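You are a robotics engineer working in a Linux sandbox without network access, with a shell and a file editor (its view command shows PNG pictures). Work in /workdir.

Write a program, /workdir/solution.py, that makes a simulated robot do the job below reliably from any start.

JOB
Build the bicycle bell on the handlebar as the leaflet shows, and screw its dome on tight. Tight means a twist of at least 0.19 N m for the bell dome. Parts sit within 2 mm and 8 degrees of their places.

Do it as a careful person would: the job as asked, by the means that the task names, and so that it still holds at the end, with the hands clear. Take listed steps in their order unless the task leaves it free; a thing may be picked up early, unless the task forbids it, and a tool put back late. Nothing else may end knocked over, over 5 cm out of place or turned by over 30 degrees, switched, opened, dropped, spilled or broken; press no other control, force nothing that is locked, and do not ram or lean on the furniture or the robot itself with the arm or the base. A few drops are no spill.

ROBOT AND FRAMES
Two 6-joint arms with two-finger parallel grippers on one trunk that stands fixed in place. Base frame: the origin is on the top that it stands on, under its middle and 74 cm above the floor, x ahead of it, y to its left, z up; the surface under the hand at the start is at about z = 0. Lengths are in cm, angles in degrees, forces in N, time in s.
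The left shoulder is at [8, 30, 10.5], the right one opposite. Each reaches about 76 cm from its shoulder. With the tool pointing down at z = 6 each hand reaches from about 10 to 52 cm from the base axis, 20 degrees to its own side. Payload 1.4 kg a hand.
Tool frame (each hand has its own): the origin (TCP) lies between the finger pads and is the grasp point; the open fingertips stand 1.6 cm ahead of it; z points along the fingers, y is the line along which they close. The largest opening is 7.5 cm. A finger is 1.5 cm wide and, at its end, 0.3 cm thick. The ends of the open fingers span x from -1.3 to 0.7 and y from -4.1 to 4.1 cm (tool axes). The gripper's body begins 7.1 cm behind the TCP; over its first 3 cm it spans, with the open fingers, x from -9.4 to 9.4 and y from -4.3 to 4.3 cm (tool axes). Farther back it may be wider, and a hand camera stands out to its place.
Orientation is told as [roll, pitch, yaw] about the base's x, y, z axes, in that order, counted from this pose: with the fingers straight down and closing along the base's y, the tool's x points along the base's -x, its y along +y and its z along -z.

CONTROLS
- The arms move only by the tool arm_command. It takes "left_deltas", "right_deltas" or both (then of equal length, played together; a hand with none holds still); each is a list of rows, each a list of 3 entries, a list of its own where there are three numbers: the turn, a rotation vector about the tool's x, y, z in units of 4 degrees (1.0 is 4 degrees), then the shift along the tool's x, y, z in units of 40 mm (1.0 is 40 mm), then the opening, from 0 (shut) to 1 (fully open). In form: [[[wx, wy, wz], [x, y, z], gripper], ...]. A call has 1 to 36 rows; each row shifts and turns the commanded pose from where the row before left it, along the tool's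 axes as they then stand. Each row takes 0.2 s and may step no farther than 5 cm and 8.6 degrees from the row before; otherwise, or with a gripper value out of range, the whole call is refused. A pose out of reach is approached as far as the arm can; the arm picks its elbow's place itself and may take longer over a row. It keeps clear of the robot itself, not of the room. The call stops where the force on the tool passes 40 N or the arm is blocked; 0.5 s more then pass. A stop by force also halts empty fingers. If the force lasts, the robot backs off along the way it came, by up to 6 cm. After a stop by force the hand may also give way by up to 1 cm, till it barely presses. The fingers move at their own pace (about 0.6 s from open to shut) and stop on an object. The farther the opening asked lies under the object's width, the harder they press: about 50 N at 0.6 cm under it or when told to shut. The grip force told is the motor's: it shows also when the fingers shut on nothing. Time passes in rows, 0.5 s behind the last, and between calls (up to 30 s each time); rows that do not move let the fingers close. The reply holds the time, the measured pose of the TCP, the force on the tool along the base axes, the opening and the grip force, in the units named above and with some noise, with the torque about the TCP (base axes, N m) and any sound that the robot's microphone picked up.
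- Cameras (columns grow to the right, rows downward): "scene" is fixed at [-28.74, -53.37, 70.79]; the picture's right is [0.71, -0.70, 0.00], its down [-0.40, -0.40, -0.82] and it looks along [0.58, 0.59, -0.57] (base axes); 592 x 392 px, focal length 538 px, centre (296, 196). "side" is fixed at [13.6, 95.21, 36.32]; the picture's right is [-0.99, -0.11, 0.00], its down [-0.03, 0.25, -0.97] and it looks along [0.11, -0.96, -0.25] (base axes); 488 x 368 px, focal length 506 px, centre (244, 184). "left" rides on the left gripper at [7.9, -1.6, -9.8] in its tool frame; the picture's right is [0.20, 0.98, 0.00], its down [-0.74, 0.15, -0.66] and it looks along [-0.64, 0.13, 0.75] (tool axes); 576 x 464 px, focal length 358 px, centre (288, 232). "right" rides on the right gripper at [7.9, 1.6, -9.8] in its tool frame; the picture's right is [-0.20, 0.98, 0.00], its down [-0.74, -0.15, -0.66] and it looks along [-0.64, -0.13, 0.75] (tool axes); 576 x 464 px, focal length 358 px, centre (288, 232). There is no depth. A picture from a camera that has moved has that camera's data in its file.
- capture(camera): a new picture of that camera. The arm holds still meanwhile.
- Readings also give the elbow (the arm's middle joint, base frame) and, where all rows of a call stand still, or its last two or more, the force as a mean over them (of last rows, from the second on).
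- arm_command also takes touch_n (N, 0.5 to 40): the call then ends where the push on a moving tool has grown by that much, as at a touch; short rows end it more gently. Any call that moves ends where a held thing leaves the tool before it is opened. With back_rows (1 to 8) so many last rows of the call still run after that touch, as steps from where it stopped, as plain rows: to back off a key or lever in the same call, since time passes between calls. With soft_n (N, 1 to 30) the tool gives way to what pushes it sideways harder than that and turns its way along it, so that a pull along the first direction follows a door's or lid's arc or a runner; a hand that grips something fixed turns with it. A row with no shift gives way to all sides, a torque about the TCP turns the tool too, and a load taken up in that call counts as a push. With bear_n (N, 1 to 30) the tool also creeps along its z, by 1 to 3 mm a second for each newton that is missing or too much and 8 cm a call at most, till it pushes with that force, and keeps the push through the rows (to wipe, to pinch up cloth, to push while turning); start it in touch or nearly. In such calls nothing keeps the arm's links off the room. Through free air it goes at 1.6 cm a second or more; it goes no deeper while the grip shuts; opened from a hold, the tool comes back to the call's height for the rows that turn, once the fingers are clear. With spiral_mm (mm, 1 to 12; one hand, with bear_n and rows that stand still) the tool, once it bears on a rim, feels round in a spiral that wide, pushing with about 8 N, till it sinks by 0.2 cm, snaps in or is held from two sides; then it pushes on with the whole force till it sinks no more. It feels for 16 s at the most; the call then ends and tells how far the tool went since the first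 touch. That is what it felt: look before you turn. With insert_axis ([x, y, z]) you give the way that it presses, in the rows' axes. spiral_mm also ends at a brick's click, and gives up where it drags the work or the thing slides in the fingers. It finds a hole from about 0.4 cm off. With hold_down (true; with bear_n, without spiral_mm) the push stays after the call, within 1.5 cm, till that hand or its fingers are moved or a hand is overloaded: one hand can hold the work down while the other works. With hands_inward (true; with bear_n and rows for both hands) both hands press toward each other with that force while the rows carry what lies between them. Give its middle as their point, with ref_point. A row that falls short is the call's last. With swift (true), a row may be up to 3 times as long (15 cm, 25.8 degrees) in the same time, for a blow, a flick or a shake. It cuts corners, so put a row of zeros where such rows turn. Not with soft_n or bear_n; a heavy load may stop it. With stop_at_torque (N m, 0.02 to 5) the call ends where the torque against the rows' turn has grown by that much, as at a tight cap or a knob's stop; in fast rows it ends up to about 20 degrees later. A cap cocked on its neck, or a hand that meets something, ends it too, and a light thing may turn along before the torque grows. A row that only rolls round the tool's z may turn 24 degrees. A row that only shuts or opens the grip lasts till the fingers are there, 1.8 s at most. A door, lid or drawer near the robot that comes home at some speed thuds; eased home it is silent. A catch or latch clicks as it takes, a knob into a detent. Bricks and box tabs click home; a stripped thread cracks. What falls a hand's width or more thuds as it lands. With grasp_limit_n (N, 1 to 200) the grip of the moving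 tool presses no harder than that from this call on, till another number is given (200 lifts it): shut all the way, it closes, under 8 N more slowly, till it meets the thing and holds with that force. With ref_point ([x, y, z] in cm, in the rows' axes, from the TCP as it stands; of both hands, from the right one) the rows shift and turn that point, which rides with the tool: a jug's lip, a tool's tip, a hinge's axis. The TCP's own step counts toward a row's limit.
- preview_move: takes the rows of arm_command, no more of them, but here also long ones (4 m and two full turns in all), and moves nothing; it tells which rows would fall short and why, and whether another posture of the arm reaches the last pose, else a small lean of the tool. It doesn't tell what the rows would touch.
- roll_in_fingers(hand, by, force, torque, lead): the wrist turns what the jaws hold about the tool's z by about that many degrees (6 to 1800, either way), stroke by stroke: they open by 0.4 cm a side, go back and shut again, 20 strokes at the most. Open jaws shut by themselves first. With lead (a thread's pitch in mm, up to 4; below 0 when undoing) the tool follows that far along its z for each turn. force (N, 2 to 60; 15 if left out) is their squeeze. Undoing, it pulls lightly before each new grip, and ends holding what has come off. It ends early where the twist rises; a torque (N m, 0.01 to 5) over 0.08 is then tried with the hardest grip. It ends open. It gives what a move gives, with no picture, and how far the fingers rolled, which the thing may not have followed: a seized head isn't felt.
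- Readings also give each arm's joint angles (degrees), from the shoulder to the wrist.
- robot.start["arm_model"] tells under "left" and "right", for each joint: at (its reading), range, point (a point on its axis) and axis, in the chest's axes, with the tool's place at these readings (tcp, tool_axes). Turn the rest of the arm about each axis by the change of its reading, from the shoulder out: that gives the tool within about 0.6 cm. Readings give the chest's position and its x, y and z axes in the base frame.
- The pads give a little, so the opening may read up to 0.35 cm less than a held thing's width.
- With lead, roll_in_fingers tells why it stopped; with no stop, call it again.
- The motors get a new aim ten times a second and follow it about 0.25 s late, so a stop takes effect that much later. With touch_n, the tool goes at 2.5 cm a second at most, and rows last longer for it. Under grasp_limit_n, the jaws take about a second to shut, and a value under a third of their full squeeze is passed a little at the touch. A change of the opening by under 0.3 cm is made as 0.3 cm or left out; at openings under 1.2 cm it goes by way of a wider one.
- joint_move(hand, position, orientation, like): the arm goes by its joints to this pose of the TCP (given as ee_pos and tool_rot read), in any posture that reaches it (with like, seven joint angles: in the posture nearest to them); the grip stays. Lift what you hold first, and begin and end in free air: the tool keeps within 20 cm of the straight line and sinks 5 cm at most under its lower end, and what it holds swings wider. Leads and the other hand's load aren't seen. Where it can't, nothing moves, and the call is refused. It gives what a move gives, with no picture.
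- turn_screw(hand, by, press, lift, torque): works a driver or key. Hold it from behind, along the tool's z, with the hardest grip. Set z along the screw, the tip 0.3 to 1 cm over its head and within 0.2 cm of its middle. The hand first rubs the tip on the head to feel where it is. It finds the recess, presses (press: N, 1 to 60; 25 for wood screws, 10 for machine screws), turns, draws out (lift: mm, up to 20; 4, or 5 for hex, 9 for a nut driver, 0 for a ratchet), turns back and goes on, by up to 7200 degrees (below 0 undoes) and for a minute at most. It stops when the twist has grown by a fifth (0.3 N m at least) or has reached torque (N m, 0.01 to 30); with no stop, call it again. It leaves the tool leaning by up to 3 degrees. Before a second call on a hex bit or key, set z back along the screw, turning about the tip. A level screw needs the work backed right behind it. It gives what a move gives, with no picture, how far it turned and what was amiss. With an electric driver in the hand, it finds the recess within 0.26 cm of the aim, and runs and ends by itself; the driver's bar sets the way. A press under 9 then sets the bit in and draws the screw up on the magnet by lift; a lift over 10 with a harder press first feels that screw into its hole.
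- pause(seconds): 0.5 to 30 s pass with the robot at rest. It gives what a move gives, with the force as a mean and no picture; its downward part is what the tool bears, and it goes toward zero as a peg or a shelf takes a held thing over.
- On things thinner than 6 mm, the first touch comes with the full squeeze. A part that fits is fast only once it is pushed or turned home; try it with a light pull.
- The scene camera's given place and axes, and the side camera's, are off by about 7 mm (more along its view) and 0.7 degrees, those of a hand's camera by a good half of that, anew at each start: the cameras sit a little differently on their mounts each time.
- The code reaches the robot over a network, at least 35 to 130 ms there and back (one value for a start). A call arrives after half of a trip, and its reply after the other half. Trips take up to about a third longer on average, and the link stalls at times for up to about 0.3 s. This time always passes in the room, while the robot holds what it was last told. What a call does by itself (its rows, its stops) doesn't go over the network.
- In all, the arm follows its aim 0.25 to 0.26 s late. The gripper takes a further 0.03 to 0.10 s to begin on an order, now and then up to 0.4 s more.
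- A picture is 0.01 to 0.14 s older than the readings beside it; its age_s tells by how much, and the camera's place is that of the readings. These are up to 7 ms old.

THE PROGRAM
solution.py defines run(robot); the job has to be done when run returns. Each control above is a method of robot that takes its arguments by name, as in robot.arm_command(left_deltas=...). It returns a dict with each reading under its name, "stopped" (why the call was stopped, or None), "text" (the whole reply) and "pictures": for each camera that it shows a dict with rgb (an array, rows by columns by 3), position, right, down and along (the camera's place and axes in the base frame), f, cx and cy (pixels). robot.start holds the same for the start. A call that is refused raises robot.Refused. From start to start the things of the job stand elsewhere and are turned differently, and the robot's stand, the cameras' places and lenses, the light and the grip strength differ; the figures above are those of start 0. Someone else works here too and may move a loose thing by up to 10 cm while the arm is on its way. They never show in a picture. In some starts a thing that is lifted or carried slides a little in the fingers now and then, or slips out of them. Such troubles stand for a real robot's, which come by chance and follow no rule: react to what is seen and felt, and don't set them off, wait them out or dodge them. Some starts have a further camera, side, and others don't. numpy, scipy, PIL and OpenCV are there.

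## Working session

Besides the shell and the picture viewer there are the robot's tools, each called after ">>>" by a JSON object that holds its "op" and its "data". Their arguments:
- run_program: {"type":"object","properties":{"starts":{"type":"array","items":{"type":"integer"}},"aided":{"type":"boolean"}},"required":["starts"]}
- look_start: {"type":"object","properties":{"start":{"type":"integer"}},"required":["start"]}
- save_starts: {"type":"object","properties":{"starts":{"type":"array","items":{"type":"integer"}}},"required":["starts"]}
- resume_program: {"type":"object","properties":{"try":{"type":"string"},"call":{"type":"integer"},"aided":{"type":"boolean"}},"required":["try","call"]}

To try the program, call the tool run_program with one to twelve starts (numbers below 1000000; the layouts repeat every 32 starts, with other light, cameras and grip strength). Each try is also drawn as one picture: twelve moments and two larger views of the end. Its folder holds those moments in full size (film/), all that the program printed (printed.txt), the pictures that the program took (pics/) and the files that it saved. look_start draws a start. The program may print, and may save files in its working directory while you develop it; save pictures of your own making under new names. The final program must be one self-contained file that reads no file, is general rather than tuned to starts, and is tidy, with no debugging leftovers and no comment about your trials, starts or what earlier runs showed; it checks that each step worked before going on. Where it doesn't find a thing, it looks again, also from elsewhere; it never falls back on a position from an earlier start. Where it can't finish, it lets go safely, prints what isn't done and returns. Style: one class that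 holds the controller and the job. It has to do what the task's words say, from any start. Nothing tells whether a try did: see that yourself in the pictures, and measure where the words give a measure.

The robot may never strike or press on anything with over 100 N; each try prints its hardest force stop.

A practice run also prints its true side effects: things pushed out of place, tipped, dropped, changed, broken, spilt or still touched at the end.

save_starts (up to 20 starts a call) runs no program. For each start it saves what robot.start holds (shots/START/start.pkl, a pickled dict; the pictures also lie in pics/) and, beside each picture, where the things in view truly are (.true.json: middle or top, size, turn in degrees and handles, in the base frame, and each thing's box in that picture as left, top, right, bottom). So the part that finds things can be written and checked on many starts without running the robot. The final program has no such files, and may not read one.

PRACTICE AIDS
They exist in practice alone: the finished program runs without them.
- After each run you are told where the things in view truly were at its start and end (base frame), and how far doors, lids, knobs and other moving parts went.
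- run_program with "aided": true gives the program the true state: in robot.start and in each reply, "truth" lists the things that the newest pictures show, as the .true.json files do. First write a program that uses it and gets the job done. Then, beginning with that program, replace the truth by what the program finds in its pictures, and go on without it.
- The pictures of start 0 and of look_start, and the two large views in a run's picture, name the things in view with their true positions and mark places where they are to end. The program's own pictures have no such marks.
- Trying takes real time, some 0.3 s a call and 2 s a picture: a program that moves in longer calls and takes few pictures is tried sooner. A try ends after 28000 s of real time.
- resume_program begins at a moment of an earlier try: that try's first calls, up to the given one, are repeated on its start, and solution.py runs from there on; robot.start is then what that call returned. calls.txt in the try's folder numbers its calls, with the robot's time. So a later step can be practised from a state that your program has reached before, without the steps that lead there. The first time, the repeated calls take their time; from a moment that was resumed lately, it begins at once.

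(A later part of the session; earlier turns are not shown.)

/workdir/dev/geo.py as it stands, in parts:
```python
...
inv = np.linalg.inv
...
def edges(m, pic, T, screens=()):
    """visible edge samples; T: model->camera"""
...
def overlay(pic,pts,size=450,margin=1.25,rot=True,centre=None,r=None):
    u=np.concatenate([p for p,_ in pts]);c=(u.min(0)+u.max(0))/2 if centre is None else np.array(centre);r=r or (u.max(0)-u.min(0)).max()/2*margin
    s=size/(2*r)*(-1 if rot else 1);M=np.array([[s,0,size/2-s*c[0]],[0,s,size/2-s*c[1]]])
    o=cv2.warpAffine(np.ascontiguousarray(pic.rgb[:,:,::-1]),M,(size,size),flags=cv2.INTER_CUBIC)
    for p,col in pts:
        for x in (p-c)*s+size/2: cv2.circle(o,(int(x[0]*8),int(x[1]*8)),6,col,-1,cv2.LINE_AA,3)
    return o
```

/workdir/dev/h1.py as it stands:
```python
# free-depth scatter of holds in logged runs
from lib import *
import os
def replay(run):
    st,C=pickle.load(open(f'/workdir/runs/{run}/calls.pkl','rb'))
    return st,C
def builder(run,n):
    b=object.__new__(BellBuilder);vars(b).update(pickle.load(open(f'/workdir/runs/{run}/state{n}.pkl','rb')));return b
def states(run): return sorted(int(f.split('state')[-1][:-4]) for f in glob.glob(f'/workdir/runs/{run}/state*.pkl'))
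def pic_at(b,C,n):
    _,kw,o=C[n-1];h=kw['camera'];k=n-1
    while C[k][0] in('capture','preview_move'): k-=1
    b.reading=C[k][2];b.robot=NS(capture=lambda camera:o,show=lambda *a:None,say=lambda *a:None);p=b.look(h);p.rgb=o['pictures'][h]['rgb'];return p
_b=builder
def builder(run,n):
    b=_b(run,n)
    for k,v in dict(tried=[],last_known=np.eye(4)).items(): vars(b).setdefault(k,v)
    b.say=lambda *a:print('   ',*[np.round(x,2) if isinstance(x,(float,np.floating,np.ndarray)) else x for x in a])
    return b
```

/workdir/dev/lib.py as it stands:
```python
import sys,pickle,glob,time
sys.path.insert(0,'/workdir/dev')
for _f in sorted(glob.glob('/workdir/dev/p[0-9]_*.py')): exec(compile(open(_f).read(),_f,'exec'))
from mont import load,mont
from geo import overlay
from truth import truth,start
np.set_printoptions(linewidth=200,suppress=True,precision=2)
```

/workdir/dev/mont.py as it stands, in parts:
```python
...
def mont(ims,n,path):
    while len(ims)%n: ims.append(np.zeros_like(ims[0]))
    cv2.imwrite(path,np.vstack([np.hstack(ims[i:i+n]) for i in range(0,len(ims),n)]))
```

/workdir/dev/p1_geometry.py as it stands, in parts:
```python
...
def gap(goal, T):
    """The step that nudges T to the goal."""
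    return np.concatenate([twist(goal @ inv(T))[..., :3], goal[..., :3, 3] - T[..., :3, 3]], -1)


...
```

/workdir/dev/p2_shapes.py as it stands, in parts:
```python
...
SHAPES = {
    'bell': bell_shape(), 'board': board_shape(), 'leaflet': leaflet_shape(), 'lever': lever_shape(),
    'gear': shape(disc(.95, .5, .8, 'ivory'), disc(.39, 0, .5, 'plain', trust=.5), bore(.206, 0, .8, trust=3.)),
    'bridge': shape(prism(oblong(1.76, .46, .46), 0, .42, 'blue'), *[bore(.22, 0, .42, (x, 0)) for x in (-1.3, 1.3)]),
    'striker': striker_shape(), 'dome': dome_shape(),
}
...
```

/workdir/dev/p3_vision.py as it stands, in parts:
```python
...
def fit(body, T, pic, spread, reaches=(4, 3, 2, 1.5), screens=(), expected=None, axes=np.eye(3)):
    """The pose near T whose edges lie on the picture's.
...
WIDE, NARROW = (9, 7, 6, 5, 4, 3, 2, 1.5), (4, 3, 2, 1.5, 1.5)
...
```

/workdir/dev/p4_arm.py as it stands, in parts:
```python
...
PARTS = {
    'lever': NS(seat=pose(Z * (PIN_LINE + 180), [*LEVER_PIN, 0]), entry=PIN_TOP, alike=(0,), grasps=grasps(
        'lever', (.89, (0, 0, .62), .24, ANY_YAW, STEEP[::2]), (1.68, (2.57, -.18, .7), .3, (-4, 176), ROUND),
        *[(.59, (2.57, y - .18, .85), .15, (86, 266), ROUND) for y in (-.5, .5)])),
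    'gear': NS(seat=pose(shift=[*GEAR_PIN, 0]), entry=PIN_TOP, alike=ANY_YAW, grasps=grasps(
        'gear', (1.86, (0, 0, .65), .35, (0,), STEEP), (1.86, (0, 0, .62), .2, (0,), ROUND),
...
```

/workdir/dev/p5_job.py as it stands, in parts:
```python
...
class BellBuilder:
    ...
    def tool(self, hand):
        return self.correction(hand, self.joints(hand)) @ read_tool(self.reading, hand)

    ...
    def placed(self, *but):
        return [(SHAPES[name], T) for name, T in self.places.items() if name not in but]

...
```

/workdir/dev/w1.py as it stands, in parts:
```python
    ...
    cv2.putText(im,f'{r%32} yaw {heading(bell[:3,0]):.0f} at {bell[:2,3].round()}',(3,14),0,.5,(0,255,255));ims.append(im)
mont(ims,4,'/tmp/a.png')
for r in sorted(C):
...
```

```bash
cd /workdir/runs; grep -h "anchor bell" 03[0-3]*/log.txt | awk '$5<0.3' | grep -v xx | wc -l;  grep "anchor bell" 03[0-3]*/log.txt | grep -v start80 | awk '$6<0.33' | head -60
```

```text
30
032_start32/log.txt: 370.1 #242 anchor bell 0.32 0.08 [ 0.   -0.   -0.48 -0.09  0.16  0.06]
032_start41/log.txt: 272.1 #196 anchor bell 0.27 0.68 [ 0.01 -0.    0.08 -0.04  0.05  0.02]
032_start41/log.txt: 275.6 #201 anchor bell 0.27 0.67 [ 0.03 -0.18  0.01 -0.03 -0.01 -0.  ]
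032_start41/log.txt: 276.7 #203 anchor bell 0.27 0.67 [-0.13  0.03  0.15 -0.04  0.05 -0.  ]
032_start41/log.txt: 281.8 #210 anchor bell 0.28 0.75 [ 0.04  0.21  0.1  -0.02  0.04  0.02]
032_start55/log.txt:1038.1 #800 anchor bell 0.36 0.31 [-0.19 -1.3  -0.45 -0.02 -0.23  0.19]
033_start106/log.txt: 527.4 #366 anchor bell 0.31 0.39 [ 0.1   0.35  0.06  0.12 -0.12  0.08]
033_start73/log.txt: 297.7 #210 anchor bell 0.31 0.69 [ 0.45  0.06 -0.24  0.    0.13 -0.25]
033_start73/log.txt: 312.7 #229 anchor bell 0.27 0.73 [-0.28 -0.11 -0.43 -0.04  0.14 -0.07]
033_start73/log.txt: 315.9 #233 anchor bell 0.31 0.78 [ 0.13  0.19  0.11  0.04 -0.08  0.07]
033_start73/log.txt: 601.0 #428 anchor bell 0.3 0.41 [-0.46 -0.39  0.26 -0.04  0.06 -0.07]
033_start73/log.txt: 838.0 #565 anchor bell 0.3 0.39 [ 0.15  0.21 -0.1   0.07 -0.27  0.18]
033_start83/log.txt: 101.0 #40 anchor bell 0.24 0.67 [ 0.04  0.01 -0.52  0.44 -0.07  0.21]
033_start83/log.txt: 126.7 #51 anchor bell 0.2 0.4 [ 0.01  0.01 -0.1   0.63  0.26  0.01]
033_start83/log.txt: 134.9 #53 anchor bell 0.29 0.32 [ 0.03  0.01 -0.89  0.36 -0.02  0.24]
033_start83/log.txt: 179.6 #83 anchor bell 0.28 0.01 [-0.    0.    0.24 -0.66 -0.59  0.07]
033_start83/log.txt: 253.1 #137 anchor bell 0.07 0.73 [-0.   -0.01 -2.47  0.48  0.2  -0.08]
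033_start83/log.txt: 732.6 #490 anchor bell 0.28 0.35 [-0.6  -1.17 -0.52 -0.06  0.01 -0.06]
033_start83/log.txt: 736.0 #495 anchor bell 0.26 0.38 [ 0.31 -0.3  -0.04  0.01  0.06 -0.06]
033_start83/log.txt: 739.4 #500 anchor bell 0.22 0.39 [-0.27  0.12 -0.34  0.01 -0.04  0.08]
033_start83/log.txt: 811.7 #559 anchor bell 0.29 0.38 [-0.56 -0.7   0.11 -0.04 -0.02 -0.02]
033_start83/log.txt: 813.5 #562 anchor bell 0.27 0.38 [ 0.23 -0.12 -0.36  0.03 -0.01 -0.02]
033_start83/log.txt: 974.6 #631 anchor bell 0.25 0.27 [-0.18  0.04  0.51 -0.03  0.03 -0.03]
```

```bash
cd /workdir/dev; cat geo.py | grep -n "def overlay" -A14; cat > a1.py <<'E'
from h1 import *
ims=[]
for run,ns in (('033_start80',(214,224,312,430)),('033_start83',(500,)),('032_start41',(201,))):
    st,C=replay(run);S=states(run)
    for n in ns:
        b=builder(run,max(s for s in S if s<=n+12 and s<=max(S) ) if 0 else min(S,key=lambda s:abs(s-n)))
        p=pic_at(b,C,n);known=b.places['bell']
        held=b.arms[p.hand].held
        scr=b.placed('bell','board','leaflet',*PARTS)+([(SHAPES[held.name],p.tool@held.T)] if held else [])
        f=max((fit(SHAPES['bell'],known,p,[.5,.5,1,.5,.5,.5],r,scr) for r in (WIDE,(24,18,13)+WIDE)),key=lambda f:f.match)
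        print(run,n,f.match,f.share,gap(f.T,known),np.sqrt(np.diag(inv(f.sureness))))
        e=edges(SHAPES['bell'],f.T,p,scr,stride=3)
        rgb=((p.rgb/255.)**.6*255).astype(np.uint8)
        ims.append(overlay(NS(rgb=rgb),[(e.pixels,(0,255,0))],600,centre=np.array([288,200]),r=200))
mont(ims,3,'/tmp/a.png')
E
./py a1.py
```

```text
80:def overlay(pic,pts,size=450,margin=1.25,rot=True,centre=None,r=None):
81-    u=np.concatenate([p for p,_ in pts]);c=(u.min(0)+u.max(0))/2 if centre is None else np.array(centre);r=r or (u.max(0)-u.min(0)).max()/2*margin
82-    s=size/(2*r)*(-1 if rot else 1);M=np.array([[s,0,size/2-s*c[0]],[0,s,size/2-s*c[1]]])
83-    o=cv2.warpAffine(np.ascontiguousarray(pic.rgb[:,:,::-1]),M,(size,size),flags=cv2.INTER_CUBIC)
84-    for p,col in pts:
85-        for x in (p-c)*s+size/2: cv2.circle(o,(int(x[0]*8),int(x[1]*8)),6,col,-1,cv2.LINE_AA,3)
86-    return o
033_start80 214 0.2713560761173255 0.9480463236158395 [ 0.08  1.28 -0.03  0.07 -0.09 -0.09] [0.1  0.12 0.08 0.   0.01 0.02]
033_start80 224 0.1543613911014329 0.9410458337152815 [ 0.53 -1.27  0.99  0.03  0.16 -0.37] [0.11 0.15 0.12 0.   0.01 0.02]
033_start80 312 0.21358586178939956 0.94385740184008 [ 0.22 -0.14 -0.16 -0.01  0.19 -0.37] [0.09 0.15 0.1  0.   0.01 0.02]
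033_start80 430 0.13714542152211337 0.9243585768069094 [-0.2   0.69 -0.21 -0.02  0.12 -0.2 ] [0.08 0.13 0.1  0.   0.01 0.02]
033_start83 500 0.16412740168496842 0.919128808259995 [-1.1  -0.51  0.3  -0.03 -0.09  0.17] [0.14 0.11 0.11 0.   0.01 0.02]
032_start41 201 0.2902400920663953 0.7356332919258715 [ 0.12 -0.04 -0.14  0.03 -0.05  0.  ] [0.08 0.11 0.07 0.   0.01 0.02]
```

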